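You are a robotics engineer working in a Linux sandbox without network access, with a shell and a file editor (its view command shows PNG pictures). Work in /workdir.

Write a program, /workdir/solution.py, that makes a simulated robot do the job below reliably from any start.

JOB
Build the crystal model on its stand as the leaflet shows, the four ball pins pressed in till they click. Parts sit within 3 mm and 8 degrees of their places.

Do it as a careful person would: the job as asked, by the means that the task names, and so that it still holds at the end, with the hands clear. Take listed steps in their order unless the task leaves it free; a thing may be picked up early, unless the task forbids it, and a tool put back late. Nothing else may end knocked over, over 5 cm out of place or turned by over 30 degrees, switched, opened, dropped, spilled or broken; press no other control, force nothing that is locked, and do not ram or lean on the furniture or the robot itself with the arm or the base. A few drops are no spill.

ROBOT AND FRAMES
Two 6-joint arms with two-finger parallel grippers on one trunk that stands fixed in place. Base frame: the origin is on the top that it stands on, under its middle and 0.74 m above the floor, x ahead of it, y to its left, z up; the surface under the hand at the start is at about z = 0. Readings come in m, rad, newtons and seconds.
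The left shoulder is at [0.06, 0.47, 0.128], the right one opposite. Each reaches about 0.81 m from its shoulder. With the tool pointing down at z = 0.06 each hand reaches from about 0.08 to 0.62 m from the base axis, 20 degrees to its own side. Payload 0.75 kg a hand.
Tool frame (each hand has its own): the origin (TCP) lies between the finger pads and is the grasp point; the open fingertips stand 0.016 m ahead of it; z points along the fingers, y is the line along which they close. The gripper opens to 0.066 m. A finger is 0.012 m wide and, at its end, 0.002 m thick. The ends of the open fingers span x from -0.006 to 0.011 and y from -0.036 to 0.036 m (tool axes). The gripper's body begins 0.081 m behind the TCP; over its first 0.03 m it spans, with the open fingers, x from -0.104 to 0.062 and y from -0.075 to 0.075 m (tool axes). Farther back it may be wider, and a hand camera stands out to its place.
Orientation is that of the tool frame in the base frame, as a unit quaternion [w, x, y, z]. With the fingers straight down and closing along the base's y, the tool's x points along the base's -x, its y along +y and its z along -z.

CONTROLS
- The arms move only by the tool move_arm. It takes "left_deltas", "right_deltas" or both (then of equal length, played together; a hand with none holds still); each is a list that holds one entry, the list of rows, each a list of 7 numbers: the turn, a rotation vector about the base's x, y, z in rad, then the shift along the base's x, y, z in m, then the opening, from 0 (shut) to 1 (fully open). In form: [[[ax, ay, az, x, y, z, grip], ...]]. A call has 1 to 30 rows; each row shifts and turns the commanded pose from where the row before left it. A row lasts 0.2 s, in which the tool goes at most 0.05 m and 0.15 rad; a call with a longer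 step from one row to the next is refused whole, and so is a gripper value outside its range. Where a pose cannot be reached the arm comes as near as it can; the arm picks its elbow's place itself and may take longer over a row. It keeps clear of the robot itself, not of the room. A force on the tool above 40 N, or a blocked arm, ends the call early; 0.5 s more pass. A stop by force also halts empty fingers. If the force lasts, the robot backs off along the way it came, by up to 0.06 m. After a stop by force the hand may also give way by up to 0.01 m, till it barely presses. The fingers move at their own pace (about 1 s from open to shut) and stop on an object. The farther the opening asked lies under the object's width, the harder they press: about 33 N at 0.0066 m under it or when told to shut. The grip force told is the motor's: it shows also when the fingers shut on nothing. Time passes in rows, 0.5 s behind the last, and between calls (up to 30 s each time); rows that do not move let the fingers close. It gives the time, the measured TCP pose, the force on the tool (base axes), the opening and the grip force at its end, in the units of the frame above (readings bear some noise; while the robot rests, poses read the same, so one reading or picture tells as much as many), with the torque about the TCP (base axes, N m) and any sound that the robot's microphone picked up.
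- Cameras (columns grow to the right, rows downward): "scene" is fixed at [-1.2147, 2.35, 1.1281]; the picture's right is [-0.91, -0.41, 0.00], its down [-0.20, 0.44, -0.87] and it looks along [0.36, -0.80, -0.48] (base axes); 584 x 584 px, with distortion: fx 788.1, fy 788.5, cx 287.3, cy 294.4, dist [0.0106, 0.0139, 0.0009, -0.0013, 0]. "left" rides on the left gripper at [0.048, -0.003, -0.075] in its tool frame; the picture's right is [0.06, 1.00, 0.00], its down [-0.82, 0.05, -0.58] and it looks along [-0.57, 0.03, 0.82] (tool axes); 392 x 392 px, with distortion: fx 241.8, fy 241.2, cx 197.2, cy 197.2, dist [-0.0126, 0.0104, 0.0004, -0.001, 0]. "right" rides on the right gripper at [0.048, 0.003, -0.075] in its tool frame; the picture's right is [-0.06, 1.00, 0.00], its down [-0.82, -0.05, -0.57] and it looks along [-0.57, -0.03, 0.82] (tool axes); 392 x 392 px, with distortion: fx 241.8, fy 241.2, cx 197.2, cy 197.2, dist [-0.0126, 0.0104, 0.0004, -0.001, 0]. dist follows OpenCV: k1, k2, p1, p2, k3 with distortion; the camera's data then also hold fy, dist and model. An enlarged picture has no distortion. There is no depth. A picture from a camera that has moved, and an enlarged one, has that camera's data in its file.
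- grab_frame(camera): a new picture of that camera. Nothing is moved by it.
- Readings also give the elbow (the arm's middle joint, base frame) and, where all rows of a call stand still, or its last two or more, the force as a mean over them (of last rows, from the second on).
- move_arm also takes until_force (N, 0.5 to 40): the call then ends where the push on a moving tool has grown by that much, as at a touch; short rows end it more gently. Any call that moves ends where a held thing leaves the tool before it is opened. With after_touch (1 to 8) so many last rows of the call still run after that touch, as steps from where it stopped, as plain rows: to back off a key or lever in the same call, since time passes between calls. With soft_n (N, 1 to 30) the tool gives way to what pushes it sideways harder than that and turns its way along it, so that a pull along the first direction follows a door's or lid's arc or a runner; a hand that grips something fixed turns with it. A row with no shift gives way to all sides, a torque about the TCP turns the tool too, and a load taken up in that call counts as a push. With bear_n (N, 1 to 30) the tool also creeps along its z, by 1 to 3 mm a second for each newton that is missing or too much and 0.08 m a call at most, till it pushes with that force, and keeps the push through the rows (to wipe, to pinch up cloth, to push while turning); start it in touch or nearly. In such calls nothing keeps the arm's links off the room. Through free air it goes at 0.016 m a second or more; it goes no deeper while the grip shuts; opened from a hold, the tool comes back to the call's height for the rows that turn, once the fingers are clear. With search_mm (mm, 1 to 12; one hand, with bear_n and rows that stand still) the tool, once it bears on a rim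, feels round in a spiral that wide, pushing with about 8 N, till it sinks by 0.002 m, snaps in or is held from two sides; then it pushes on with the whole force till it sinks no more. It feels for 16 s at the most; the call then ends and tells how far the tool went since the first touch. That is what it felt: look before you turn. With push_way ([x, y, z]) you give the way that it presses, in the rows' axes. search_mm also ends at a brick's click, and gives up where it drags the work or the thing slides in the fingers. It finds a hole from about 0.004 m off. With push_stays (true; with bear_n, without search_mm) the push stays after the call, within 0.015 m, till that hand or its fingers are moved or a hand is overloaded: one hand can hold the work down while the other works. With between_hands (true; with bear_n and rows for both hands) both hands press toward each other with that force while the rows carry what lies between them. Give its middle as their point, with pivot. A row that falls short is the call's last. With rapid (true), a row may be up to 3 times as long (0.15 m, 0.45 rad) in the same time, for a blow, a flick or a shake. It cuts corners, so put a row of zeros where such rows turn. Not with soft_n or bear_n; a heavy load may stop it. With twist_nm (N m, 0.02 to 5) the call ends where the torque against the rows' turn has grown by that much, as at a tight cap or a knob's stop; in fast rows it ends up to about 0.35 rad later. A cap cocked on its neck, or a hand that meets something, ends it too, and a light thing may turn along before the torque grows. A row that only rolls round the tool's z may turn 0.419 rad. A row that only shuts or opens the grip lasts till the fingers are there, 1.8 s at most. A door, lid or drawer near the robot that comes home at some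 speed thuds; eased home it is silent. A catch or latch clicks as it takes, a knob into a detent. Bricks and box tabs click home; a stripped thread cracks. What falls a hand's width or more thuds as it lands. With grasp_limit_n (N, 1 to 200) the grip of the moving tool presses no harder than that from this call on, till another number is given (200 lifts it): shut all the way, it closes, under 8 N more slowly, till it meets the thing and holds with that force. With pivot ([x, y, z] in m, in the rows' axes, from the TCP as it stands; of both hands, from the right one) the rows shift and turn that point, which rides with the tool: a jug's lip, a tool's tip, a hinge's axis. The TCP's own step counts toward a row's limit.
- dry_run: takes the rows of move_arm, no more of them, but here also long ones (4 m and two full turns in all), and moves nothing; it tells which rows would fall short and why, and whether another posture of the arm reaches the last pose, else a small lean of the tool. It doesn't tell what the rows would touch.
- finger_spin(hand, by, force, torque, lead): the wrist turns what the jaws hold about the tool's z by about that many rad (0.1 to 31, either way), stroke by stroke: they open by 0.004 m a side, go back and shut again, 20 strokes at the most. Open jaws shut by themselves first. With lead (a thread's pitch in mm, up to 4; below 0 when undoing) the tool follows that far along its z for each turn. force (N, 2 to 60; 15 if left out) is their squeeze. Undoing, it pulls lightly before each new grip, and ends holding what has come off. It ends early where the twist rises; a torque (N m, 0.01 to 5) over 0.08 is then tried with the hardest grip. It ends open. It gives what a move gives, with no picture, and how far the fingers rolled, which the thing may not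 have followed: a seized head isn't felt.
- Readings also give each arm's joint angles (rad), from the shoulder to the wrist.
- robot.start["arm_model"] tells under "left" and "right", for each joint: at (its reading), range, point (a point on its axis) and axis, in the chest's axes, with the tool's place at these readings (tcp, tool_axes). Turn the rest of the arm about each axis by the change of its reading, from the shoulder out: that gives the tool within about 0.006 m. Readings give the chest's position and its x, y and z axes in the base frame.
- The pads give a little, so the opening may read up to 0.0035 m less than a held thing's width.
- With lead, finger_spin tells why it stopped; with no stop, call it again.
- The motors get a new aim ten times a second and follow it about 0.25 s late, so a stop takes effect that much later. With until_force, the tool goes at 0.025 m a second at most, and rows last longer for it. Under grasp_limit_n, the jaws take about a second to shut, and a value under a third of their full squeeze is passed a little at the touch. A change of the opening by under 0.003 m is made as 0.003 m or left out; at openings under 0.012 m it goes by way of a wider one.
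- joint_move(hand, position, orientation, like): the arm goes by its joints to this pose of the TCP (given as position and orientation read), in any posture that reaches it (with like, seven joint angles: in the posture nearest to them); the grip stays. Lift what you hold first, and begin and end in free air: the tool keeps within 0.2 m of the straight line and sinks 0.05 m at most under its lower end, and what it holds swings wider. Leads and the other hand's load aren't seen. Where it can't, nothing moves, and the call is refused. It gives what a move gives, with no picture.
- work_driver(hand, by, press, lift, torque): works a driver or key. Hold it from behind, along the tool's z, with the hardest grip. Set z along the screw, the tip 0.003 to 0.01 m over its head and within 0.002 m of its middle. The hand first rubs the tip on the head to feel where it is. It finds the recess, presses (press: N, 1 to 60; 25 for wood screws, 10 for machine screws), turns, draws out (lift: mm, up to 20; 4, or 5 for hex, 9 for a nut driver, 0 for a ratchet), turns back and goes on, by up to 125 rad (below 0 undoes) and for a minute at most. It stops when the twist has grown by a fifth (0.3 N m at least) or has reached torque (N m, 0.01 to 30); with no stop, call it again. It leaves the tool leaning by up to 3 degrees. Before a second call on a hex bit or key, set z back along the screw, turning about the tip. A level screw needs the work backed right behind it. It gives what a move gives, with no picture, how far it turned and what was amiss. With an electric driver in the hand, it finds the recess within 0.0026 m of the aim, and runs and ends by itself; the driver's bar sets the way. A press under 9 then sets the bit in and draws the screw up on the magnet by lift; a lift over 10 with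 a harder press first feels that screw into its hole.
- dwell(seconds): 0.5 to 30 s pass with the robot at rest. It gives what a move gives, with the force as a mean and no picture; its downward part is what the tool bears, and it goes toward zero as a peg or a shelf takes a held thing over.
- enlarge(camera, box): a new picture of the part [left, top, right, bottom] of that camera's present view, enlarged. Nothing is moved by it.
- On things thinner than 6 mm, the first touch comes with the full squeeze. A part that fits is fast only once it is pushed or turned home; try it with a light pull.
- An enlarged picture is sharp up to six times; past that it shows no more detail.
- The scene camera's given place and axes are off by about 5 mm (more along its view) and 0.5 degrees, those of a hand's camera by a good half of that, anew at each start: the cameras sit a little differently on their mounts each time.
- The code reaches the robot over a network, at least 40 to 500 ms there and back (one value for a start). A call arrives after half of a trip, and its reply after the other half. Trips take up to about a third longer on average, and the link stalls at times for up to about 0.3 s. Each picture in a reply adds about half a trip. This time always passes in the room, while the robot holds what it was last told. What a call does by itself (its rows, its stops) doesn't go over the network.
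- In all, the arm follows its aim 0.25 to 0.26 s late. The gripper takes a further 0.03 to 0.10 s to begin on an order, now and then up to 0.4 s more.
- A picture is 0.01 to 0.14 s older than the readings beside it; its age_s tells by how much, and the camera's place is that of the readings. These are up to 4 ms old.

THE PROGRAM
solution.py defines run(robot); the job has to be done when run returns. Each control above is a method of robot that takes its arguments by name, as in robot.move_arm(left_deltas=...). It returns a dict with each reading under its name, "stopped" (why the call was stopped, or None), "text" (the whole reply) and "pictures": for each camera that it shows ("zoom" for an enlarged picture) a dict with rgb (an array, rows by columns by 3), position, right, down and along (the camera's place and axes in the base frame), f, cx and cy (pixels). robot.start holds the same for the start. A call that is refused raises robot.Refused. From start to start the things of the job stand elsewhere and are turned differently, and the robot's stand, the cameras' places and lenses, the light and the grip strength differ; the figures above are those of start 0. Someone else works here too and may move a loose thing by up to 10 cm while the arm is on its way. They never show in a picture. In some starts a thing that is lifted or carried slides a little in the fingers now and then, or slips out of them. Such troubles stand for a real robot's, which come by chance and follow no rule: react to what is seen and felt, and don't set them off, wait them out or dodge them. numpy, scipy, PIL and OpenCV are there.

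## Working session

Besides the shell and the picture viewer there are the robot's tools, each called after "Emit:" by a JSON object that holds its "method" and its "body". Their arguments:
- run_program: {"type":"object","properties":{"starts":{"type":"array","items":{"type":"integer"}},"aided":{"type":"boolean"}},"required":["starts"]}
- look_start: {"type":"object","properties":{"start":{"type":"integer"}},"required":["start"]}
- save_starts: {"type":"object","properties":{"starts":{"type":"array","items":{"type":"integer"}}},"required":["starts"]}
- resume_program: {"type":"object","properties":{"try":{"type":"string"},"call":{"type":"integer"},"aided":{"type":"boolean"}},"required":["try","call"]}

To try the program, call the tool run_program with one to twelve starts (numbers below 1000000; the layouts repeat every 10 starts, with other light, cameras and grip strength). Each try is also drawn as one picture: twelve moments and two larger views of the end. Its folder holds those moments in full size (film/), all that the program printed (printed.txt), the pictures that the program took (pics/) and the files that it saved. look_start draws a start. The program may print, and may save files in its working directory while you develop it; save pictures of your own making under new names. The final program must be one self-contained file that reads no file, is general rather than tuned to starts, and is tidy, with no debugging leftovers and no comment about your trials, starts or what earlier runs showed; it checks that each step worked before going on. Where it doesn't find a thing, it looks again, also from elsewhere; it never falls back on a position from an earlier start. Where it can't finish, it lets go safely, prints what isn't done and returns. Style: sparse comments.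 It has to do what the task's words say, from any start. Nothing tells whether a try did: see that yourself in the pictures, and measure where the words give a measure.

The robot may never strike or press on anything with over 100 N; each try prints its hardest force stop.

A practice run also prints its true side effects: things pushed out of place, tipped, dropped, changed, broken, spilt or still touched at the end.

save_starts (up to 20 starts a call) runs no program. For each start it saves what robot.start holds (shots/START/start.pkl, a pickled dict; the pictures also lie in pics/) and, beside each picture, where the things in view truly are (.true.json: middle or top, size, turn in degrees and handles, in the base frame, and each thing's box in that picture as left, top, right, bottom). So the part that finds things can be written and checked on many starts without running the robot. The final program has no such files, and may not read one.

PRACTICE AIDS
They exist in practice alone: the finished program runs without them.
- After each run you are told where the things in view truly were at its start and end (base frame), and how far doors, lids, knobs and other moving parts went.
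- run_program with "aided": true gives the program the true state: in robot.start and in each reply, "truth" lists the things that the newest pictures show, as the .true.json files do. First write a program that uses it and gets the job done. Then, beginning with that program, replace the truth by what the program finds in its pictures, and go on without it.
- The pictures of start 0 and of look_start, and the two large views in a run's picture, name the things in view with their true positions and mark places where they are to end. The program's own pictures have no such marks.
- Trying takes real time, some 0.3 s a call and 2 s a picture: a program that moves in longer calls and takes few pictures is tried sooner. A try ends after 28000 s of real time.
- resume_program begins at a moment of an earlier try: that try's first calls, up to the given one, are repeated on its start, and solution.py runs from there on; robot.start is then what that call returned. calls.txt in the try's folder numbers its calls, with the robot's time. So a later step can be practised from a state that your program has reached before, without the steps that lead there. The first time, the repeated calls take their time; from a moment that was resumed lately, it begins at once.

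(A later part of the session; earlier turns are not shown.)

Emit:
{"method": "run_program", "body": {"starts": [0], "aided": true}}

```text
start 0: the program ran to its end; ended at 23 s after 24 calls; force stops 0; side effects: none; picture: runs/003_start0/film.png
truly, at the start (base frame, m): crystal model stand middle [0.304, 0.068, 0.075], turned 99.0 degrees; green bead middle [0.069, 0.31, 0.016], turned 148.0 degrees; green bead middle [0.231, 0.428, 0.025], turned -65.0 degrees; green bead middle [0.382, 0.257, 0.025], turned -173.0 degrees; red bead middle [0.273, 0.278, 0.023], turned -146.0 degrees; green bead middle [0.289, 0.382, 0.025], turned -72.0 degrees; green bead middle [0.278, 0.171, 0.017], turned 127.0 degrees; green bead middle [0.424, 0.419, 0.025], turned -177.0 degrees; green bead middle [0.438, 0.36, 0.025], turned 71.0 degrees; red bead middle [0.435, 0.253, 0.023], turned -136.0 degrees; grey spindle bead middle [0.499, 0.363, 0.036], turned 85.0 degrees; black spacer tube middle [0.255, -0.16, 0.039], turned -90.0 degrees; black spacer tube middle [0.315, -0.16, 0.039], turned -90.0 degrees; black spacer tube middle [0.375, -0.16, 0.039], turned -90.0 degrees; black spacer tube middle [0.435, -0.16, 0.039], turned -90.0 degrees; white square frame middle [0.4, -0.295, 0.021], turned -90.0 degrees
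truly, at the end (base frame, m): crystal model stand middle [0.304, 0.068, 0.075], turned 99.0 degrees; green bead middle [0.069, 0.31, 0.016], turned 148.0 degrees; green bead middle [0.191, 0.229, 0.016], turned 47.0 degrees; green bead middle [0.231, 0.428, 0.025], turned -65.0 degrees; green bead middle [0.382, 0.257, 0.025], turned -173.0 degrees; red bead middle [0.273, 0.278, 0.023], turned -146.0 degrees; green bead middle [0.289, 0.382, 0.025], turned -72.0 degrees; green bead middle [0.278, 0.171, 0.017], turned 127.0 degrees; green bead middle [0.424, 0.419, 0.025], turned -177.0 degrees; green bead middle [0.438, 0.36, 0.025], turned 71.0 degrees; red bead middle [0.435, 0.253, 0.023], turned -136.0 degrees; grey spindle bead middle [0.499, 0.363, 0.036], turned 85.0 degrees; black spacer tube middle [0.255, -0.16, 0.039], turned -90.0 degrees; black spacer tube middle [0.315, -0.16, 0.039], turned -90.0 degrees; black spacer tube middle [0.375, -0.16, 0.039], turned -90.0 degrees; black spacer tube middle [0.435, -0.16, 0.039], turned -90.0 degrees
right cmd [ 0.3  -0.3   0.25] err mm [3.9 2.1 1.5] rot [ 0.    0.46 -0.11] F [7.6, 5.0, 4.1] None t 1.6 []
clock: 1.6
left_position: [0.3242, 0.1431, 0.223]
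left_orientation: [-0.003, 0.001, 1.0, 0.005]
left_force: [-2.2, 3.0, -2.9]
left_torque: [-0.17, -0.05, -0.01]
left_finger_gap: 0.066
left_gripper_force: 0.2
left_joint angles: [0.892, 0.22, 0.0, 1.302, -0.002, 1.634, 0.89]
left_elbow: [0.1378, 0.3739, 0.408]
right_position: [0.3039, -0.2979, 0.2515]
right_orientation: [-0.004, 0.001, 1.0, 0.0]
right_force: [7.6, 5.0, 4.1]
right_torque: [0.0, -0.14, -0.07]
right_finger_gap: 0.066
right_gripper_force: 0.1
right_joint angles: [0.611, -0.194, 0.0, 1.707, 0.005, 1.635, 0.613]
right_elbow: [0.0599, -0.47, 0.4339]
right joints allow a turn about the tool's z of: [2.443, -3.665]
chest position: [-0.0, -0.0, 0.1279]
chest axes: [[1.0, 0.0, 0.0], [0.0, 1.0, 0.0], [0.0, 0.0, 1.0]]
taken dict_keys(['stopped', 'text', 'taken', 'truth', 'pictures'])
left cmd [0.36 0.   0.25] err mm [-7.1 35.  -5.2] rot [-0.23  1.22 -0.01] F [-3.6, 5.2, -2.2] None t 4.1 []
left cmd [0.38 0.   0.3 ] err mm [ -6.2  30.3 -21.6] rot [ 1.62  2.37 -0.57] F [7.0, -11.8, 2.5] None t 6.7 []
3.89 times; it has an f, cx and cy of its own {'position': array([0.2928, 0.0273, 0.3157]), 'right': array([-0.0393,  0.9992, -0.0027]), 'down': array([0.3728, 0.0172, 0.9278]), 'along': array([ 0.9271,  0.0354, -0.3732]), 'f': 941.1, 'cx': -166.9, 'cy': 28.3, 'age_s': 0.025, 'rgb': (392, 392, 3)}
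left cmd [0.25 0.05 0.25] err mm [ -6.2  31.6 -14.3] rot [1.17 0.98 0.08] F [7.9, -14.2, 4.6] None t 15.4 []
left cmd [0.25 0.3  0.25] err mm [-7.1 32.1 -4.2] rot [-0.07  1.33  0.36] F [6.8, -5.5, 2.9] None t 19.1 []
right cmd [ 0.25 -0.25  0.2 ] err mm [ 1.9 -2.5  9.9] rot [ 0.55 -1.11 -0.19] F [1.2, -0.6, 4.6] None t 21.8 []
```

```bash
cd /workdir; ls runs/003_start0 runs/003_start0/pics; cat runs/003_start0/calls.txt | cut -c1-250; cat > dev/mont.py <<'EOF'
import sys
from PIL import Image, ImageDraw
def mont(files,out,cols=3,size=None):
    ims=[Image.open(f).convert('RGB') for f in files]
    if size: ims=[i.resize((size,int(size*i.height/i.width)),Image.LANCZOS) for i in ims]
    w=max(i.width for i in ims);h=max(i.height for i in ims)
    rows=(len(ims)+cols-1)//cols
    o=Image.new('RGB',(w*cols,h*rows))
    for k,i in enumerate(ims):
        ImageDraw.Draw(i).text((2,2),files[k].split('/')[-1][:-4],fill=(255,255,0))
        o.paste(i,(k%cols*w,k//cols*h))
    o.save(out)
if __name__=='__main__':
    mont(sys.argv[4:],sys.argv[1],int(sys.argv[2]),int(sys.argv[3]) or None)
EOF
python3 dev/mont.py v/a.png 5 0 runs/003_start0/pics/*.png
```

```text
runs/003_start0:
calls.txt
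film
film.png
pics
printed.txt
solution.py

runs/003_start0/pics:
000_left.json
000_left.png
000_right.json
000_right.png
000_scene.json
000_scene.png
002_right.json
002_right.png
004_left.json
004_left.png
007_left.json
007_left.png
008_zoom.json
008_zoom.png
009_zoom.json
009_zoom.png
010_zoom.json
010_zoom.png
011_zoom.json
011_zoom.png
012_zoom.json
012_zoom.png
013_zoom.json
013_zoom.png
014_zoom.json
014_zoom.png
015_zoom.json
015_zoom.png
017_zoom.json
017_zoom.png
019_left.json
019_left.png
020_zoom.json
020_zoom.png
023_left.json
023_left.png
024_zoom.json
024_zoom.png
026_right.json
026_right.png
027_zoom.json
027_zoom.png
1 1.6 s move_arm
2 2.0 s grab_frame
3 4.1 s move_arm
4 4.5 s grab_frame
5 6.7 s move_arm
6 7.1 s grab_frame
7 7.8 s enlarge
8 8.4 s enlarge
9 9.0 s enlarge
10 9.7 s enlarge
11 10.3 s enlarge
12 10.9 s enlarge
13 11.6 s enlarge
14 12.2 s enlarge
15 12.8 s enlarge
16 15.4 s move_arm
17 15.8 s grab_frame
18 16.6 s enlarge
19 19.1 s move_arm
20 19.5 s grab_frame
21 20.1 s enlarge
22 21.8 s move_arm
23 22.3 s grab_frame
24 23.0 s enlarge
```

View /workdir/v/a.png

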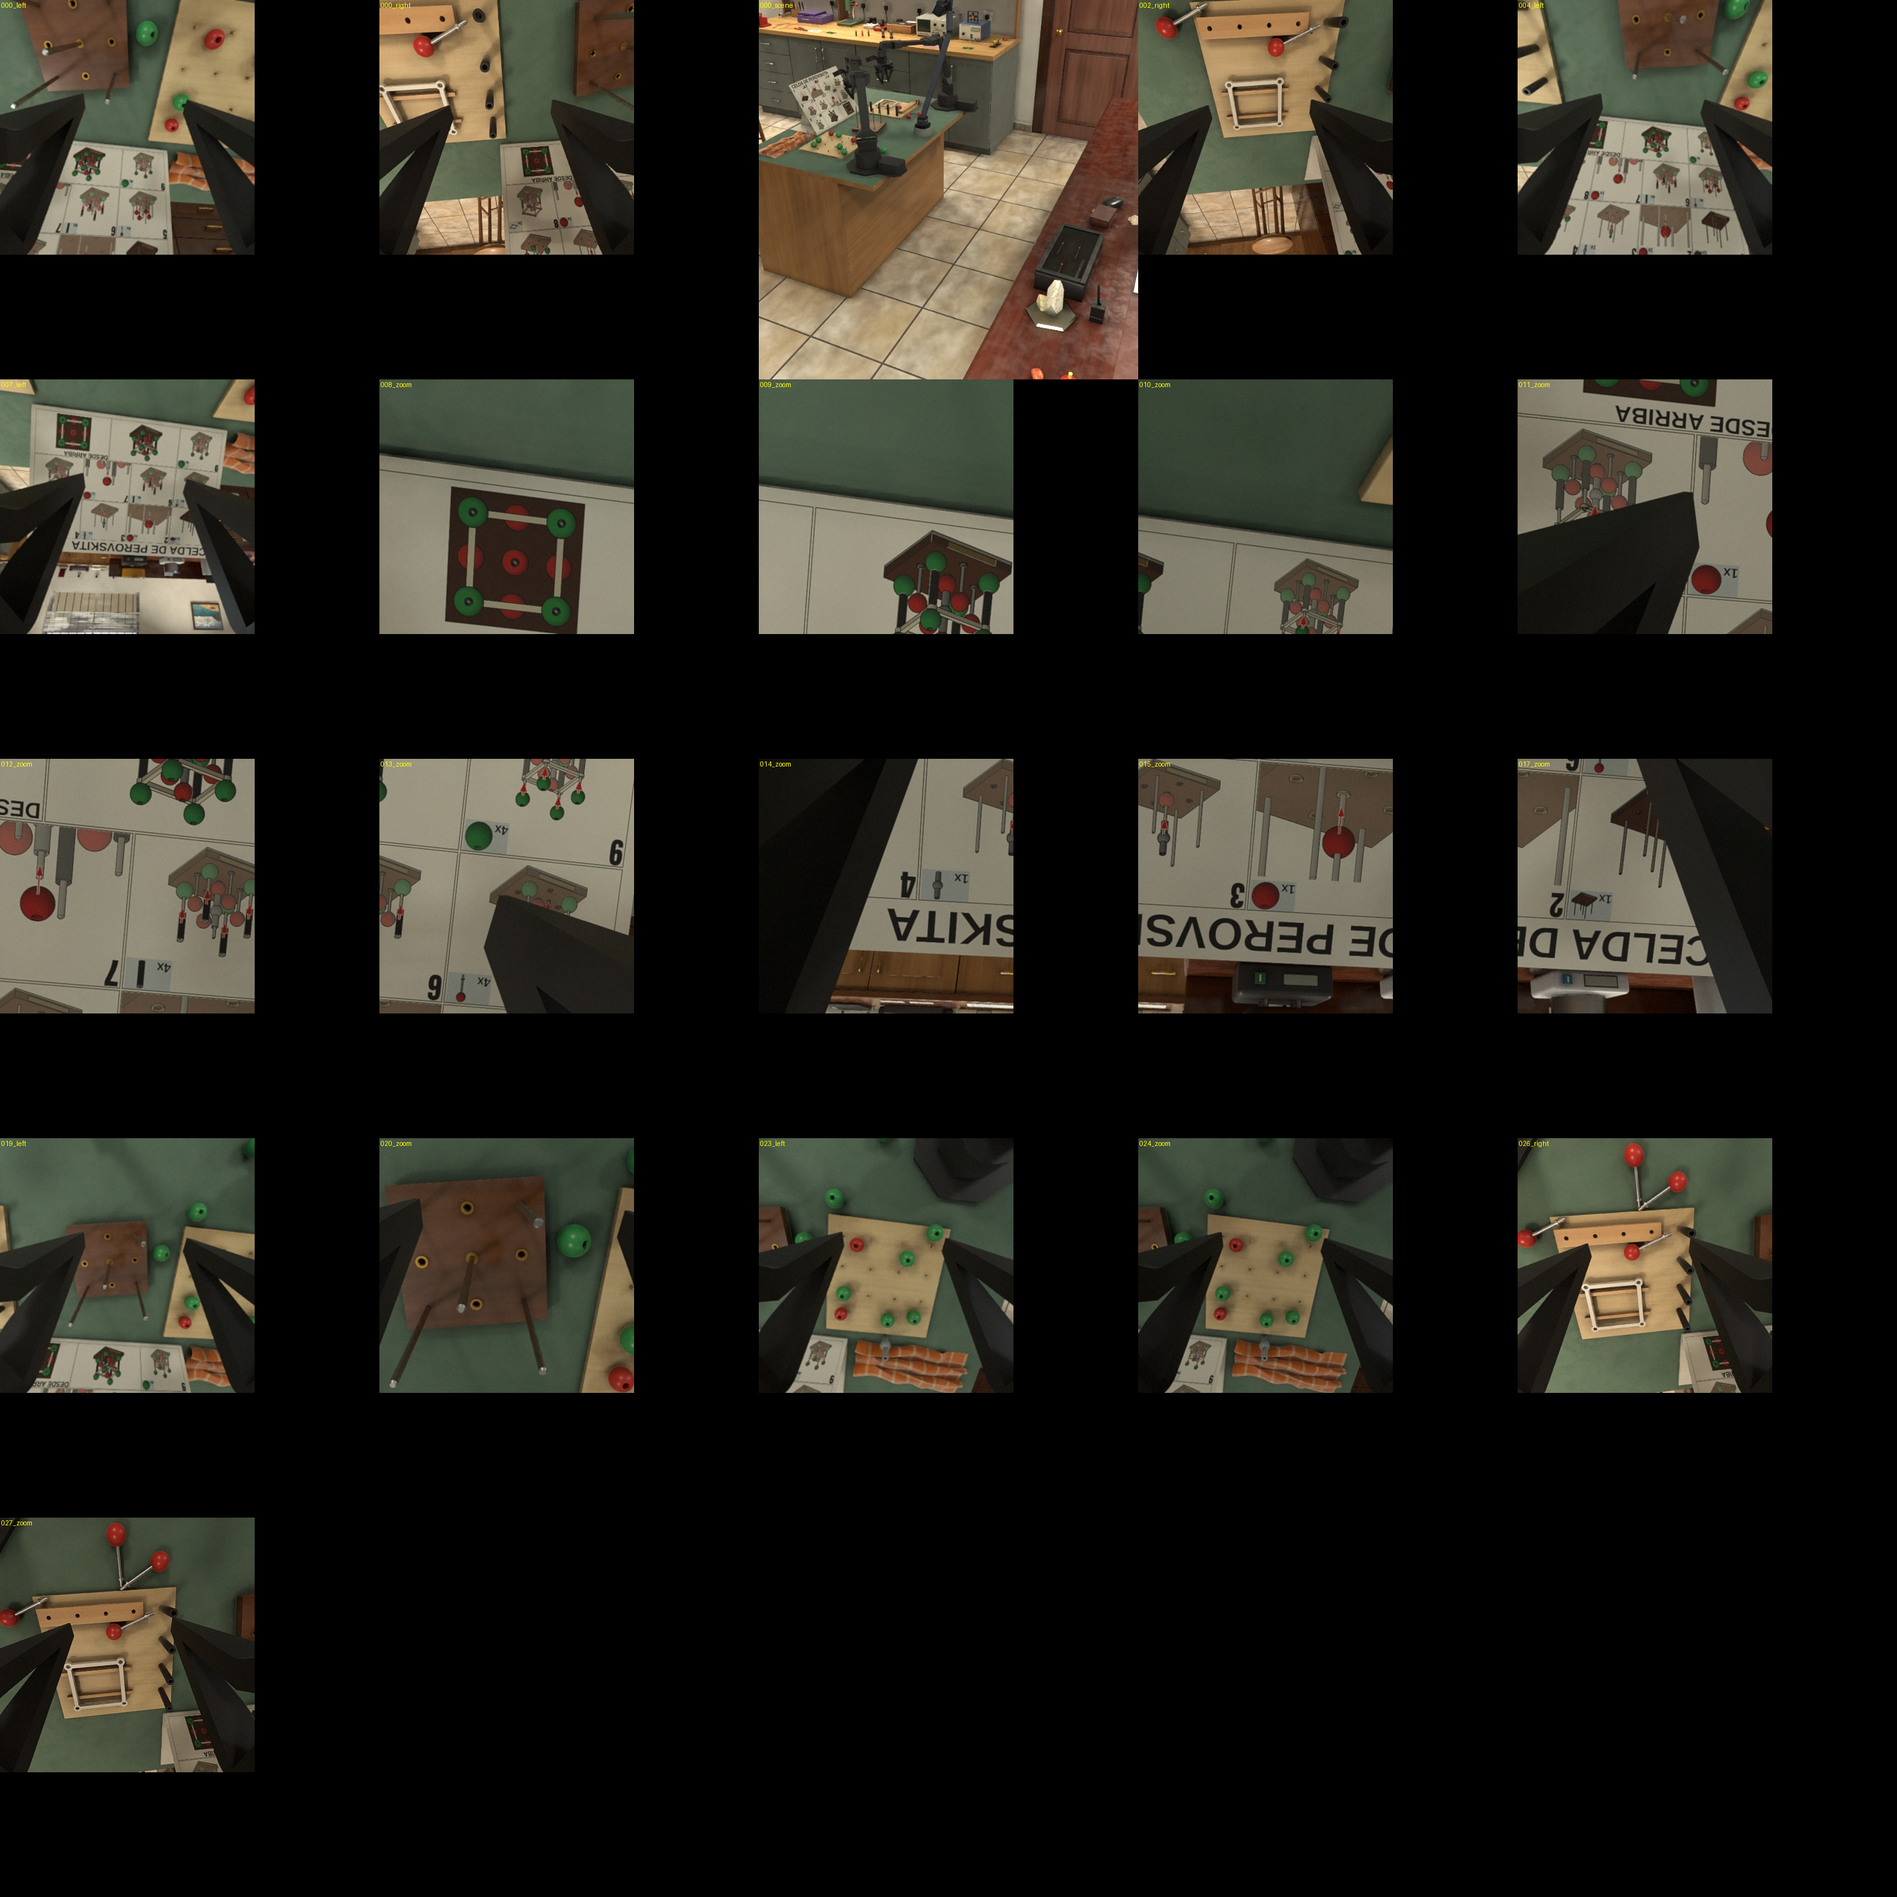

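```bash
cd /workdir; cat > dev/kin.py <<'EOF'
import numpy as np, pickle, time
from scipy.spatial.transform import Rotation as Rot
DOWN=np.array([[-1,0,0],[0,1,0],[0,0,-1.]])
def q2R(q): return Rot.from_quat([q[1],q[2],q[3],q[0]]).as_matrix()
def rz(a): c,s=np.cos(a),np.sin(a); return np.array([[c,-s,0],[s,c,0],[0,0,1]])
def ry(a): c,s=np.cos(a),np.sin(a); return np.array([[c,0,s],[0,1,0],[-s,0,c]])
def rx(a): c,s=np.cos(a),np.sin(a); return np.array([[1,0,0],[0,c,-s],[0,s,c]])
def Rz(a): return rz(np.radians(a))
def Ry(a): return ry(np.radians(a))
def Rx(a): return rx(np.radians(a))
SG={'left':-1,'right':1}
SH={'left':np.array([.06,.47,.1279]),'right':np.array([.06,-.47,.1279])}
TOOL=np.array([[0,0,1],[0,1,0],[-1,0,0.]])
L3=0.19974
def fk(side,q,full=False):
    s=SG[side]
    R1=rz(s*q[0]); R2=R1@ry(q[1]); e=SH[side]+R2@[0.05955,0,0.3]
    R3=R2@ry(q[2]-np.pi/2); w=e+R3[:,0]*0.3
    R4=R3@rx(s*q[3]); R5=R4@ry(q[4]); R6=R5@rx(s*q[5])
    p=w+R6[:,0]*L3
    if full: return p,R6@TOOL,[SH[side],SH[side],e,w,w,w],[s*R1[:,2],R1[:,1],R1[:,1],s*R3[:,0],R4[:,1],s*R5[:,0]]
    return p,R6@TOOL
def ik(side,p,R,flip=False):
    s=SG[side]; w=p-R[:,2]*L3-SH[side]
    a=np.arctan2(w[1],w[0]); r=np.hypot(w[0],w[1]); d=np.linalg.norm(w); l1=np.hypot(.05955,.3); off=np.arctan2(.05955,.3)
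    if d>l1+.3: return None
    bend=np.pi-np.arccos((l1*l1+.09-d*d)/(.6*l1))
    q2=np.arctan2(r,w[2])-np.arccos((l1*l1+d*d-.09)/(2*l1*d))-off; q3=bend+off
    M=(rz(a)@ry(q2+q3-np.pi/2)).T@R@TOOL.T
    q5=np.arccos(np.clip(M[0,0],-1,1)); k=-1 if flip else 1
    return np.array([s*a,q2,q3,s*np.arctan2(k*M[1,0],-k*M[2,0]),k*q5,s*np.arctan2(k*M[0,1],k*M[0,2])])
def qof(r,side): return np.delete(np.array(r[side+'_joint angles']),2)
LOG=[]
class Arm:
    def __init__(s,robot,side):
        s.r=robot; s.side=side; s.last=robot.start
        s.p=np.array(robot.start[side+'_position'],float); s.R=q2R(robot.start[side+'_orientation']); s.g=1.0; s.v=False
    def go(s,p=None,R=None,g=None,step=0.04,hold=0,**kw):
        p=s.p if p is None else np.array(p,float); R=s.R if R is None else R
        if g is not None: s.g=g
        rv=Rot.from_matrix(R@s.R.T).as_rotvec(); d=p-s.p
        n=int(max(1,np.ceil(np.linalg.norm(d)/step),np.ceil(np.linalg.norm(rv)/0.13)))
        return s.play([[*map(float,rv/n),*map(float,d/n),s.g]]*n+[[0]*6+[s.g]]*hold,p,R,**kw)
    def goq(s,q,hold=0,**kw):
        q0=ik(s.side,s.p,s.R); q=np.array(q); n=1
        while True:
            P=[(s.p,s.R)]+[fk(s.side,q0+(q-q0)*k/n) for k in range(1,n+1)]
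            rows=np.array([[*Rot.from_matrix(b[1]@a[1].T).as_rotvec(),*(b[0]-a[0]),s.g] for a,b in zip(P,P[1:])])
            if np.linalg.norm(rows[:,:3],axis=1).max()<.145 and np.linalg.norm(rows[:,3:6],axis=1).max()<.04: break
            n+=1
        return s.play(rows.tolist()+[[0]*6+[s.g]]*hold,*P[-1],**kw)
    def play(s,rows,p,R,**kw):
        for i in range(0,len(rows),30):
            s.last=s.r.move_arm(**{s.side+'_deltas':[rows[i:i+30]]},**kw)
        s.p=p; s.R=R
        m=np.array(s.last[s.side+'_position'])
        LOG.append(('move',s.side,p,R,s.last))
        extra=[l for l in s.last['text'].split('\n') if not l.startswith(('left_','right_','clock','chest')) and 'allow a turn' not in l]
        if s.v or extra or s.last['stopped']: print(s.side,'cmd',p.round(4),'err',((m-p)*1000).round(1),np.degrees(Rot.from_matrix(q2R(s.last[s.side+'_orientation'])@R.T).as_rotvec()).round(1),'F',s.last[s.side+'_force'],'gap',s.last[s.side+'_finger_gap'],s.last[s.side+'_gripper_force'],s.last['stopped'],'t',s.last['clock'],extra)
        return s.last
    def pic(s,box=None,tag=''):
        r=s.r.grab_frame(camera=s.side) if box is None else s.r.enlarge(camera=s.side,box=[float(b) for b in box])
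        p=list(r['pictures'].values())[0]
        LOG.append(('pic',s.side,p,r.get('truth'),s.last,tag,box))
        return p
def save(): pickle.dump(LOG,open('log.pkl','wb'))
EOF
cat > dev/t.py <<'EOF'
from kin import *
for s in range(4):
    st=pickle.load(open(f'/workdir/shots/{s}/start.pkl','rb'))
    for side in SG:
        m=st['arm_model'][side]; q=np.delete(m['at'],2); p,R=fk(side,q)
        print((p-m['tcp']-[0,0,.1279]).round(4),np.abs(R-np.array(m['tool_axes']).T).max().round(4),np.abs(R-np.array(m['tool_axes'])).max().round(4),(ik(side,p,R)-q).round(4), (p-st[side+'_position']).round(4))
EOF
cd dev; python3 t.py; cd ..
cat dev/kin.py - > solution.py <<'EOF'
def run(robot):
    L=Arm(robot,'left'); R=Arm(robot,'right')
    R.go([0.25,-0.35,0.25],DOWN)
    L.go([0.33,0.1,0.3],Ry(-30)@DOWN)
    L.go([0.36,0.06,0.34],Ry(-50)@DOWN)
    L.pic()
    for y in range(2):
        for x in range(3):
            L.pic([10+x*110,0+y*100,10+x*110+120,0+y*100+120])
    L.go([0.25,0.2,0.25],DOWN)
    rng=np.random.default_rng(0)
    t=time.time()
    for i in range(60):
        while True:
            p=rng.uniform([.12,-.1,.24],[.42,.45,.32]); az=np.arctan2(*(p-SH['left'])[1::-1])+rng.uniform(-1,1)
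            Rm=rz(az)@ry(-rng.uniform(-.3,.8))@rz(rng.uniform(-2.5,2.5))@DOWN
            q=ik('left',p,Rm)
            if q is not None and .6<q[2]<2.4 and .4<q[4]<2.0 and abs(q[3])<1.3 and abs(q[5])<2.8 and np.linalg.norm((p-Rm[:,2]*.2-SH['left'])[:2])>.2 and (p-Rm[:,2]*.2)[0]>.15: break
        L.goq(q)
        L.go(hold=3)
    print('t',time.time()-t)
    save()
EOF
```

```text
[-0.      0.0001  0.    ] 0.0007 0.0176 [ 0.  0. -0. -0.  0. -0.] [ 0.0002 -0.     -0.0001]
[-0.0001  0.0001 -0.0001] 0.0009 0.0163 [ 0.  0. -0. -0.  0.  0.] [-0.0002 -0.     -0.0004]
[-0.0001  0.      0.    ] 0.0009 0.0187 [ 0.  0. -0. -0. -0.  0.] [-0.0002 -0.0001 -0.0001]
[-0.  0.  0.] 0.0007 0.0175 [ 0.  0.  0. -0. -0.  0.] [-0.0001 -0.0001 -0.0003]
[-0.  0. -0.] 0.0008 0.0184 [-0.  0. -0. -0. -0. -0.] [-0.0001 -0.0002 -0.0001]
[-0.0001 -0.     -0.    ] 0.001 0.0192 [ 0.  0.  0.  0. -0. -0.] [-0.0003 -0.0001 -0.0001]
[-0.0001  0.     -0.0001] 0.0009 0.0189 [-0.  0. -0.  0. -0. -0.] [ 0.0001 -0.0002 -0.0001]
[-0.  0. -0.] 0.0008 0.0163 [ 0.  0. -0. -0.  0.  0.] [ 0.0001  0.     -0.    ]
```

Emit:
{"method": "run_program", "body": {"starts": [0,1,2,3], "aided": true}}

```text
start 0: the program ran to its end; ended at 338 s after 133 calls; force stops 0; side effects: none; picture: runs/004_start0/film.png
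truly, at the start (base frame, m): crystal model stand middle [0.304, 0.068, 0.075], turned 99.0 degrees; green bead middle [0.069, 0.31, 0.016], turned 148.0 degrees; green bead middle [0.231, 0.428, 0.025], turned -65.0 degrees; green bead middle [0.382, 0.257, 0.025], turned -173.0 degrees; red bead middle [0.273, 0.278, 0.023], turned -146.0 degrees; green bead middle [0.289, 0.382, 0.025], turned -72.0 degrees; green bead middle [0.278, 0.171, 0.017], turned 127.0 degrees; green bead middle [0.424, 0.419, 0.025], turned -177.0 degrees; green bead middle [0.438, 0.36, 0.025], turned 71.0 degrees; red bead middle [0.435, 0.253, 0.023], turned -136.0 degrees; grey spindle bead middle [0.499, 0.363, 0.036], turned 85.0 degrees; black spacer tube middle [0.255, -0.16, 0.039], turned -90.0 degrees; black spacer tube middle [0.315, -0.16, 0.039], turned -90.0 degrees; black spacer tube middle [0.375, -0.16, 0.039], turned -90.0 degrees; black spacer tube middle [0.435, -0.16, 0.039], turned -90.0 degrees; white square frame middle [0.4, -0.295, 0.021], turned -90.0 degrees
truly, at the end (base frame, m): crystal model stand middle [0.304, 0.068, 0.075], turned 99.0 degrees; green bead middle [0.069, 0.31, 0.016], turned 148.0 degrees; green bead middle [0.231, 0.428, 0.025], turned -65.0 degrees; green bead middle [0.382, 0.257, 0.025], turned -173.0 degrees; red bead middle [0.273, 0.278, 0.023], turned -146.0 degrees; green bead middle [0.289, 0.382, 0.025], turned -72.0 degrees; green bead middle [0.424, 0.419, 0.025], turned -177.0 degrees; green bead middle [0.438, 0.36, 0.025], turned 71.0 degrees; red bead middle [0.435, 0.253, 0.023], turned -136.0 degrees; grey spindle bead middle [0.499, 0.363, 0.036], turned 85.0 degrees; black spacer tube middle [0.255, -0.16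, 0.039], turned -90.0 degrees; black spacer tube middle [0.315, -0.16, 0.039], turned -90.0 degrees; black spacer tube middle [0.375, -0.16, 0.039], turned -90.0 degrees; black spacer tube middle [0.435, -0.16, 0.039], turned -90.0 degrees; white square frame middle [0.4, -0.295, 0.021], turned -90.0 degrees; red ball pin middle [0.277, -0.223, 0.027], turned -64.0 degrees
t 210.36618828773499

start 1: the program ran to its end; ended at 335 s after 133 calls; force stops 0; side effects: none; picture: runs/004_start1/film.png
truly, at the start (base frame, m): crystal model stand middle [0.294, -0.039, 0.075], turned -172.0 degrees; green bead middle [0.252, 0.255, 0.025], turned 5.0 degrees; green bead middle [0.321, 0.427, 0.016], turned 127.0 degrees; green bead middle [0.097, 0.351, 0.016], turned -171.0 degrees; green bead middle [0.349, 0.168, 0.025], turned 155.0 degrees; red bead middle [0.097, 0.125, 0.014], turned -130.0 degrees; green bead middle [0.409, 0.21, 0.025], turned 115.0 degrees; green bead middle [0.488, 0.041, 0.017], turned -15.0 degrees; green bead middle [0.24, 0.068, 0.017], turned -9.0 degrees; green bead middle [0.409, 0.117, 0.025], turned 26.0 degrees; red bead middle [0.341, 0.337, 0.023], turned -49.0 degrees; grey spindle bead middle [0.394, 0.36, 0.045], turned 31.0 degrees; black spacer tube middle [0.248, -0.257, 0.039], turned -90.0 degrees; black spacer tube middle [0.308, -0.258, 0.039], turned -90.0 degrees; black spacer tube middle [0.368, -0.258, 0.039], turned -90.0 degrees; black spacer tube middle [0.428, -0.259, 0.039], turned -90.0 degrees
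truly, at the end (base frame, m): crystal model stand middle [0.294, -0.039, 0.075], turned -172.0 degrees; green bead middle [0.252, 0.255, 0.025], turned 5.0 degrees; green bead middle [0.321, 0.427, 0.016], turned 127.0 degrees; green bead middle [0.097, 0.351, 0.016], turned -171.0 degrees; green bead middle [0.349, 0.168, 0.025], turned 155.0 degrees; red bead middle [0.097, 0.125, 0.014], turned -130.0 degrees; green bead middle [0.409, 0.21, 0.025], turned 115.0 degrees; green bead middle [0.488, 0.041, 0.017], turned -15.0 degrees; green bead middle [0.24, 0.068, 0.017], turned -9.0 degrees; green bead middle [0.409, 0.117, 0.025], turned 26.0 degrees; red bead middle [0.341, 0.337, 0.023], turned -49.0 degrees; grey spindle bead middle [0.394, 0.36, 0.045], turned 31.0 degrees; black spacer tube middle [0.248, -0.257, 0.039], turned -90.0 degrees; black spacer tube middle [0.308, -0.258, 0.039], turned -90.0 degrees; black spacer tube middle [0.368, -0.258, 0.039], turned -90.0 degrees; black spacer tube middle [0.428, -0.259, 0.039], turned -90.0 degrees
t 207.76354837417603

start 2: the program ran to its end; ended at 342 s after 133 calls; force stops 0; side effects: none; picture: runs/004_start2/film.png
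truly, at the start (base frame, m): crystal model stand middle [0.288, 0.029, 0.075], turned 11.0 degrees; green bead middle [0.266, 0.452, 0.025], turned 13.0 degrees; green bead middle [0.131, 0.301, 0.016], turned -158.0 degrees; green bead middle [0.272, 0.165, 0.016], turned 124.0 degrees; red bead middle [0.18, 0.241, 0.014], turned -47.0 degrees; green bead middle [0.359, 0.493, 0.016], turned 6.0 degrees; green bead middle [0.51, 0.331, 0.017], turned 92.0 degrees; green bead middle [0.423, 0.375, 0.025], turned -2.0 degrees; green bead middle [0.455, 0.218, 0.025], turned -18.0 degrees; red bead middle [0.455, 0.509, 0.015], turned -161.0 degrees; grey spindle bead middle [0.376, 0.302, 0.045], turned 86.0 degrees; black spacer tube middle [0.256, -0.152, 0.039], turned -94.0 degrees; black spacer tube middle [0.316, -0.156, 0.039], turned -94.0 degrees; black spacer tube middle [0.376, -0.16, 0.039], turned -94.0 degrees; black spacer tube middle [0.436, -0.163, 0.039], turned -94.0 degrees; white square frame middle [0.392, -0.296, 0.021], turned -94.0 degrees
truly, at the end (base frame, m): crystal model stand middle [0.288, 0.029, 0.075], turned 11.0 degrees; green bead middle [0.266, 0.452, 0.025], turned 13.0 degrees; green bead middle [0.131, 0.301, 0.016], turned -158.0 degrees; green bead middle [0.272, 0.165, 0.016], turned 124.0 degrees; red bead middle [0.18, 0.241, 0.014], turned -47.0 degrees; green bead middle [0.359, 0.493, 0.016], turned 6.0 degrees; green bead middle [0.51, 0.331, 0.017], turned 92.0 degrees; green bead middle [0.423, 0.375, 0.025], turned -2.0 degrees; red bead middle [0.455, 0.509, 0.015], turned -161.0 degrees; grey spindle bead middle [0.376, 0.302, 0.045], turned 86.0 degrees; black spacer tube middle [0.256, -0.152, 0.039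], turned -94.0 degrees; black spacer tube middle [0.316, -0.156, 0.039], turned -94.0 degrees; black spacer tube middle [0.376, -0.16, 0.039], turned -94.0 degrees; black spacer tube middle [0.436, -0.163, 0.039], turned -94.0 degrees; white square frame middle [0.392, -0.296, 0.021], turned -94.0 degrees; red ball pin middle [0.193, -0.299, 0.01], turned 3.0 degrees
t 216.00625228881836

start 3: the program ran to its end; ended at 294 s after 133 calls; force stops 0; side effects: none; picture: runs/004_start3/film.png
truly, at the start (base frame, m): crystal model stand middle [0.303, 0.012, 0.075], turned 47.0 degrees; green bead middle [0.188, 0.494, 0.017], turned 50.0 degrees; green bead middle [0.26, 0.371, 0.025], turned -90.0 degrees; green bead middle [0.445, 0.269, 0.025], turned -36.0 degrees; red bead middle [0.121, 0.288, 0.014], turned 0.0 degrees; green bead middle [0.325, 0.309, 0.025], turned -90.0 degrees; green bead middle [0.374, 0.251, 0.025], turned 139.0 degrees; green bead middle [0.267, 0.579, 0.017], turned 167.0 degrees; green bead middle [0.468, 0.366, 0.025], turned -74.0 degrees; red bead middle [0.294, 0.249, 0.023], turned 150.0 degrees; grey spindle bead middle [0.404, 0.403, 0.045], turned 46.0 degrees; black spacer tube middle [0.252, -0.16, 0.039], turned -88.0 degrees; black spacer tube middle [0.312, -0.158, 0.039], turned -88.0 degrees; black spacer tube middle [0.372, -0.156, 0.039], turned -88.0 degrees; black spacer tube middle [0.432, -0.154, 0.039], turned -88.0 degrees; white square frame middle [0.402, -0.29, 0.021], turned -88.0 degrees
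truly, at the end (base frame, m): crystal model stand middle [0.303, 0.012, 0.075], turned 47.0 degrees; green bead middle [0.188, 0.494, 0.017], turned 50.0 degrees; green bead middle [0.26, 0.371, 0.025], turned -90.0 degrees; green bead middle [0.445, 0.269, 0.025], turned -36.0 degrees; red bead middle [0.121, 0.288, 0.014], turned 0.0 degrees; green bead middle [0.325, 0.309, 0.025], turned -90.0 degrees; green bead middle [0.374, 0.251, 0.025], turned 139.0 degrees; green bead middle [0.267, 0.579, 0.017], turned 167.0 degrees; green bead middle [0.468, 0.366, 0.025], turned -74.0 degrees; red bead middle [0.294, 0.249, 0.023], turned 150.0 degrees; grey spindle bead middle [0.404, 0.403, 0.045], turned 46.0 degrees; black spacer tube middle [0.252, -0.16, 0.039], turned -88.0 degrees; black spacer tube middle [0.312, -0.158, 0.039], turned -88.0 degrees; black spacer tube middle [0.372, -0.156, 0.039], turned -88.0 degrees; black spacer tube middle [0.432, -0.154, 0.039], turned -88.0 degrees; white square frame middle [0.402, -0.29, 0.021], turned -88.0 degrees
t 187.61837029457092
```

```bash
cd /workdir; ls runs runs/*start3
```

```text
runs:
002_start1
003_start0
004_start0
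004_start1
004_start2
004_start3

runs/004_start3:
calls.txt
film
film.png
log.pkl
pics
printed.txt
solution.py
```

```bash
cd /workdir; ls -l --time-style=full-iso runs/004*/calls.txt; cat > dev/stitch.py <<'EOF'
import numpy as np,cv2,pickle,sys
def stitch(pics,f0=241.8,c0=197.2,k=3.3,size=(1300,760)):
    out=np.zeros((size[1],size[0],3),np.uint8)
    for p in pics:
        s=f0*k/p['f']; M=np.array([[s,0,c0*k-s*p['cx']],[0,s,c0*k-s*p['cy']]])
        w=cv2.warpAffine(p['rgb'],M,size); m=cv2.warpAffine(np.ones((392,392),np.float32),M,size)>.99
        out[m]=w[m]
    return out
if __name__=='__main__':
    o=[]
    for s in range(4):
        L=pickle.load(open(f'runs/004_start{s}/log.pkl','rb'))
        im=stitch([l[2] for l in L if l[0]=='pic'])[::-1,::-1]
        o.append(np.clip(im*1.6,0,255).astype(np.uint8))
    cv2.imwrite('v/a.png',np.vstack([np.hstack([o[0][:,200:1100],o[1][:,300:1200]]),np.hstack([o[2][:,200:1100],o[3][:,200:1100]])])[...,::-1])
EOF
python3 dev/stitch.py
```

```text
-rw-r--r-- 1 agent agent 2629 1970-01-01 00:00:00.000000000 +0000 runs/004_start0/calls.txt
-rw-r--r-- 1 agent agent 2628 1970-01-01 00:00:00.000000000 +0000 runs/004_start1/calls.txt
-rw-r--r-- 1 agent agent 2631 1970-01-01 00:00:00.000000000 +0000 runs/004_start2/calls.txt
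-rw-r--r-- 1 agent agent 2623 1970-01-01 00:00:00.000000000 +0000 runs/004_start3/calls.txt
```

View /workdir/v/a.png

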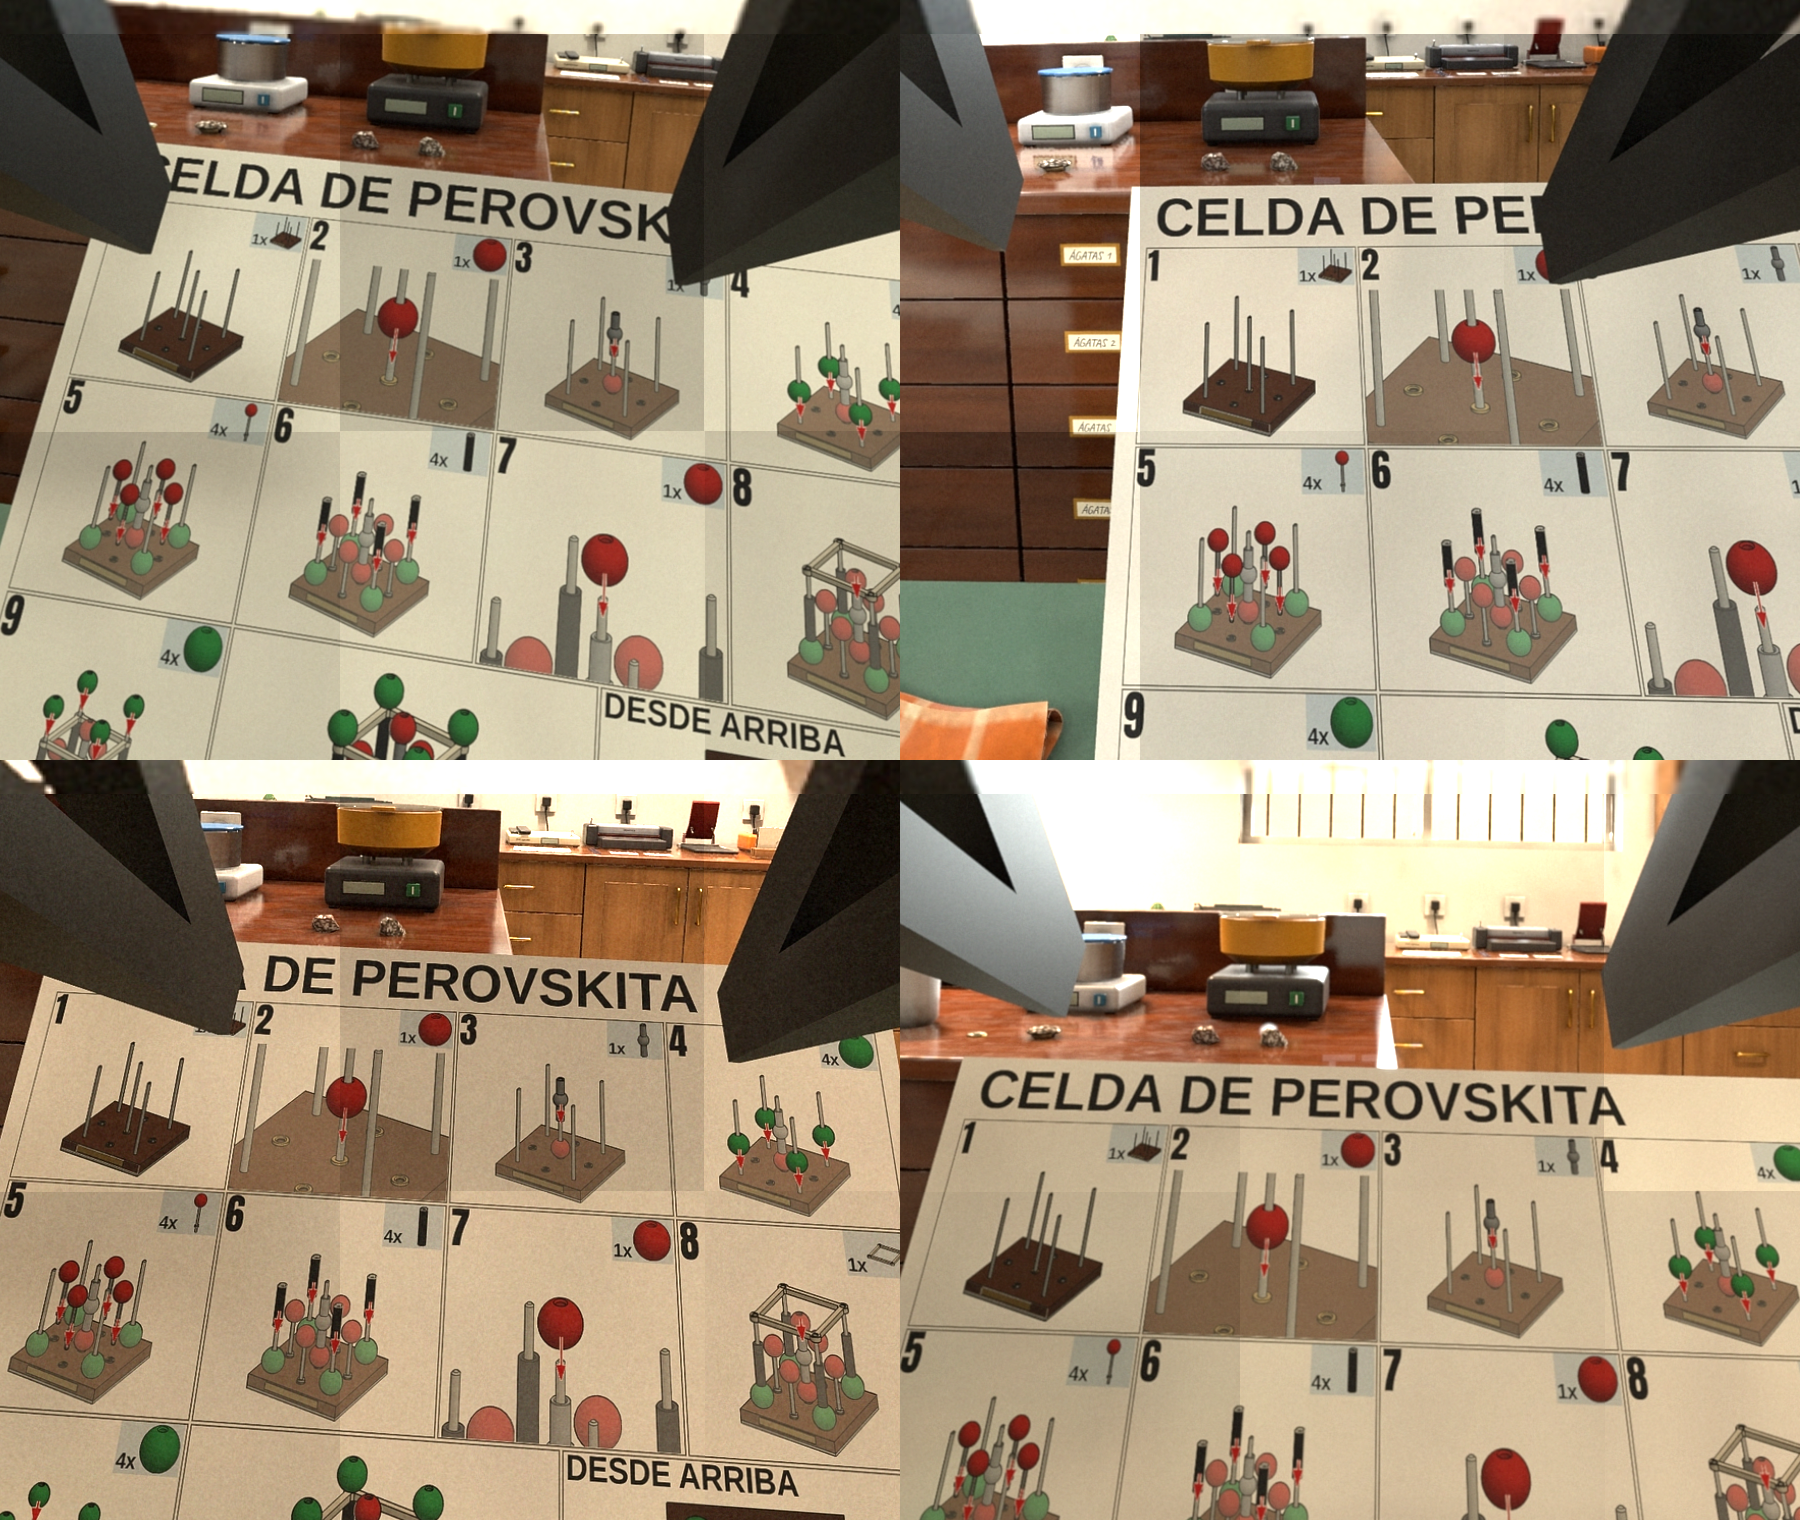

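```bash
cd /workdir/dev; cat > t.py <<'EOF'
from kin import *
from scipy.optimize import least_squares
np.set_printoptions(precision=4,suppress=True,linewidth=200)
def feats(side,q):
    p,R,P,A=fk(side,q,True)
    g=np.array([0,0,-1.])
    pts=[(2,P[2]),(3,P[3]),(6,p),(6,P[3]+R[:,0]*.1)]
    F=np.zeros((6,4))
    for j in range(6):
        for k,(n,x) in enumerate(pts):
            if j<n: F[j,k]=np.cross(x-P[j],g)@A[j]
    return F
for s in range(4):
    L=[l for l in pickle.load(open(f'../runs/004_start{s}/log.pkl','rb')) if l[0]=='move' and l[1]=='left'][3:]
    A=L[0::2];B=L[1::2]
    qa=np.array([qof(l[4],'left') for l in A]); qb=np.array([qof(l[4],'left') for l in B])
    pa=np.array([l[4]['left_position'] for l in A]); pb=np.array([l[4]['left_position'] for l in B])
    print('settle',np.abs(qa-qb).mean(0),np.abs(pa-pb).mean(0),np.abs(pa-pb).max(0))
    F=np.array([feats('left',q) for q in qb])
    def f(x,v=False):
        qc=np.array([ik('left',l[2]+x[:3],l[3]@Rot.from_rotvec(x[3:]).as_matrix()) for l in B])
        sg=np.sign(np.diff(qc,axis=0)); e=(qb-qc)[1:]; out=[]
        for j in range(6):
            ok=np.abs(np.diff(qb[:,j]))>.05
            X=np.c_[sg[:,j],F[1:,j]][ok]; c=np.linalg.lstsq(X,e[ok,j],rcond=1e-4)[0]; r=e[ok,j]-X@c; out.append(r)
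            if v: print(j,c,r.std().round(4),e[:,j].mean().round(4),e[:,j].std().round(4))
        return np.concatenate(out)
    x=least_squares(f,np.zeros(6)).x; print(x); f(x,True)
EOF
python3 t.py
```

```text
settle [0.0016 0.0016 0.0021 0.0019 0.0016 0.0027] [0.0005 0.0005 0.0003] [0.0019 0.0019 0.0013]
[-0.0005  0.0009  0.0074  0.0148 -0.0133 -0.0005]
0 [-0.0024  0.      0.      0.      0.    ] 0.0029 -0.0007 0.0037
1 [-0.0142  0.0213  0.0208  0.0349 -0.0178] 0.0037 0.015 0.0116
2 [-0.0068 -0.      0.017  -0.0143  0.0147] 0.0061 0.0045 0.0089
3 [-0.0017  0.      0.      0.0529 -0.0014] 0.0021 -0.0005 0.0043
4 [-0.004  -0.      0.      0.0288 -0.0101] 0.0047 0.001 0.0066
5 [-0.0038  0.      0.      0.     -0.0061] 0.0038 0.0 0.0053
settle [0.0011 0.0014 0.0021 0.0013 0.0012 0.0017] [0.0004 0.0005 0.0002] [0.0017 0.0016 0.0011]
[-0.0005  0.0019  0.0111  0.0216 -0.0109 -0.0009]
0 [-0.0035  0.      0.      0.      0.    ] 0.004 -0.0002 0.0053
1 [-0.0143 -0.0053 -0.0214  0.0439  0.0197] 0.0035 0.0144 0.013
2 [-0.0071 -0.      0.063  -0.0217 -0.0254] 0.0055 0.0049 0.0091
3 [-0.0026 -0.      0.      0.0405  0.0264] 0.0032 -0.0005 0.0052
4 [-0.0033  0.      0.      0.0588  0.0271] 0.0045 0.0016 0.0068
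5 [-0.0038  0.      0.      0.     -0.0268] 0.0044 0.0 0.0056
settle [0.0013 0.0016 0.0025 0.0019 0.002  0.0027] [0.0005 0.0005 0.0003] [0.0026 0.0016 0.0018]
[-0.0001  0.0012  0.0083  0.0152 -0.0136  0.0008]
0 [-0.0026  0.      0.      0.      0.    ] 0.0035 -0.0001 0.0042
1 [-0.0147  0.0106  0.0147  0.0343 -0.0143] 0.004 0.0132 0.0132
2 [-0.0083 -0.      0.0375 -0.0088 -0.0043] 0.0058 0.0074 0.01
3 [-0.0023  0.      0.      0.0379 -0.0075] 0.0022 -0.0005 0.0042
4 [-0.0028  0.      0.      0.0341  0.011 ] 0.0043 0.001 0.0056
5 [-0.0038  0.      0.     -0.     -0.0089] 0.0038 0.0002 0.0053
settle [0.0012 0.0019 0.0025 0.0013 0.0016 0.0026] [0.0005 0.0005 0.0003] [0.0024 0.0014 0.0014]
[ 0.0002  0.0011  0.0082  0.015  -0.0134  0.0008]
0 [-0.0029  0.      0.      0.      0.    ] 0.003 -0.0002 0.0041
1 [-0.0161  0.0323  0.0052  0.0303  0.0008] 0.0037 0.0145 0.0134
2 [-0.0079  0.      0.0193 -0.0091  0.0102] 0.0055 0.0061 0.0092
3 [-0.0021  0.      0.      0.0415 -0.0024] 0.0028 0.001 0.0045
4 [-0.0035 -0.      0.      0.0174 -0.0072] 0.0043 0.0009 0.0057
5 [-0.0048  0.      0.      0.     -0.0563] 0.0037 0.0 0.0056
```

```bash
cd /workdir; cat >> dev/kin.py <<'EOF'
CAMP=np.array([.048,0,-.075]); CAMD=np.array([-.574,0,.819])
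def lookat(side,T,rng,dist=(.25,.36),zmin=.21,tilt=(0,.9)):
    while True:
        az=rng.uniform(-np.pi,np.pi); t=rng.uniform(*tilt)
        Rm=rz(az)@ry(t)@rz(rng.uniform(-np.pi,np.pi))@Ry(35)@DOWN
        c=np.array(T)-Rm@np.array([-.36,0,.93])*rng.uniform(*dist); p=c-Rm@CAMP
        q=ik(side,p,Rm); w=p-Rm[:,2]*.2
        low=min((p+Rm@np.array(v))[2] for v in [(0,0,.016),(-.104,.03,-.081),(-.104,-.03,-.081),(.062,.075,-.081),(.062,-.075,-.081),(0,0,-.2)])
        if q is not None and .5<q[2]<2.6 and .35<q[4]<2.1 and abs(q[3])<1.5 and abs(q[5])<2.9 and np.linalg.norm((w-SH[side])[:2])>.2 and .15<w[0]<.5 and .12<p[0]<.45 and low>zmin and Rm[2,2]<-.5: return q
EOF
cat dev/kin.py - > solution.py <<'EOF'
def run(robot):
    L=Arm(robot,'left'); R=Arm(robot,'right')
    for a in (L,R):
        a.R=DOWN; a.p=a.p+[0,0,.0075]
    R.go([0.25,-0.35,0.28],DOWN)
    L.go([0.28,0.2,0.28],DOWN)
    S=np.array([t for t in robot.start['truth'] if 'stand' in t['name']][0]['centre'])
    rng=np.random.default_rng(1)
    Q=[lookat('left',[.33,.25,0],rng) for i in range(40)]
    q=ik('left',L.p,L.R)
    while Q:
        q=Q.pop(int(np.argmin([np.abs(a-q).sum() for a in Q])))
        L.goq(q,hold=3); L.pic(tag='glob')
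    Rm=Rz(-55)@Ry(-35)@Rz(150)@DOWN
    q0=ik('left',np.array([S[0]-.03,S[1]+.07,.23]),Rm)
    print(q0)
    L.goq(ik('left',np.array([S[0]-.03,S[1]+.07,.32]),Rm)); L.goq(q0,hold=3)
    for j in range(6):
        st=[.006,.015,.01,.01,.01,.012][j]
        for k in [3,2,1,0,-1,-2,-3,-2,-1,0,1,2,3,0]:
            q=q0.copy(); q[j]+=k*st
            L.goq(q,hold=3); L.pic([110,20,280,190],tag=('back',j,k))
    save()
EOF
```

```text
(no output)
```

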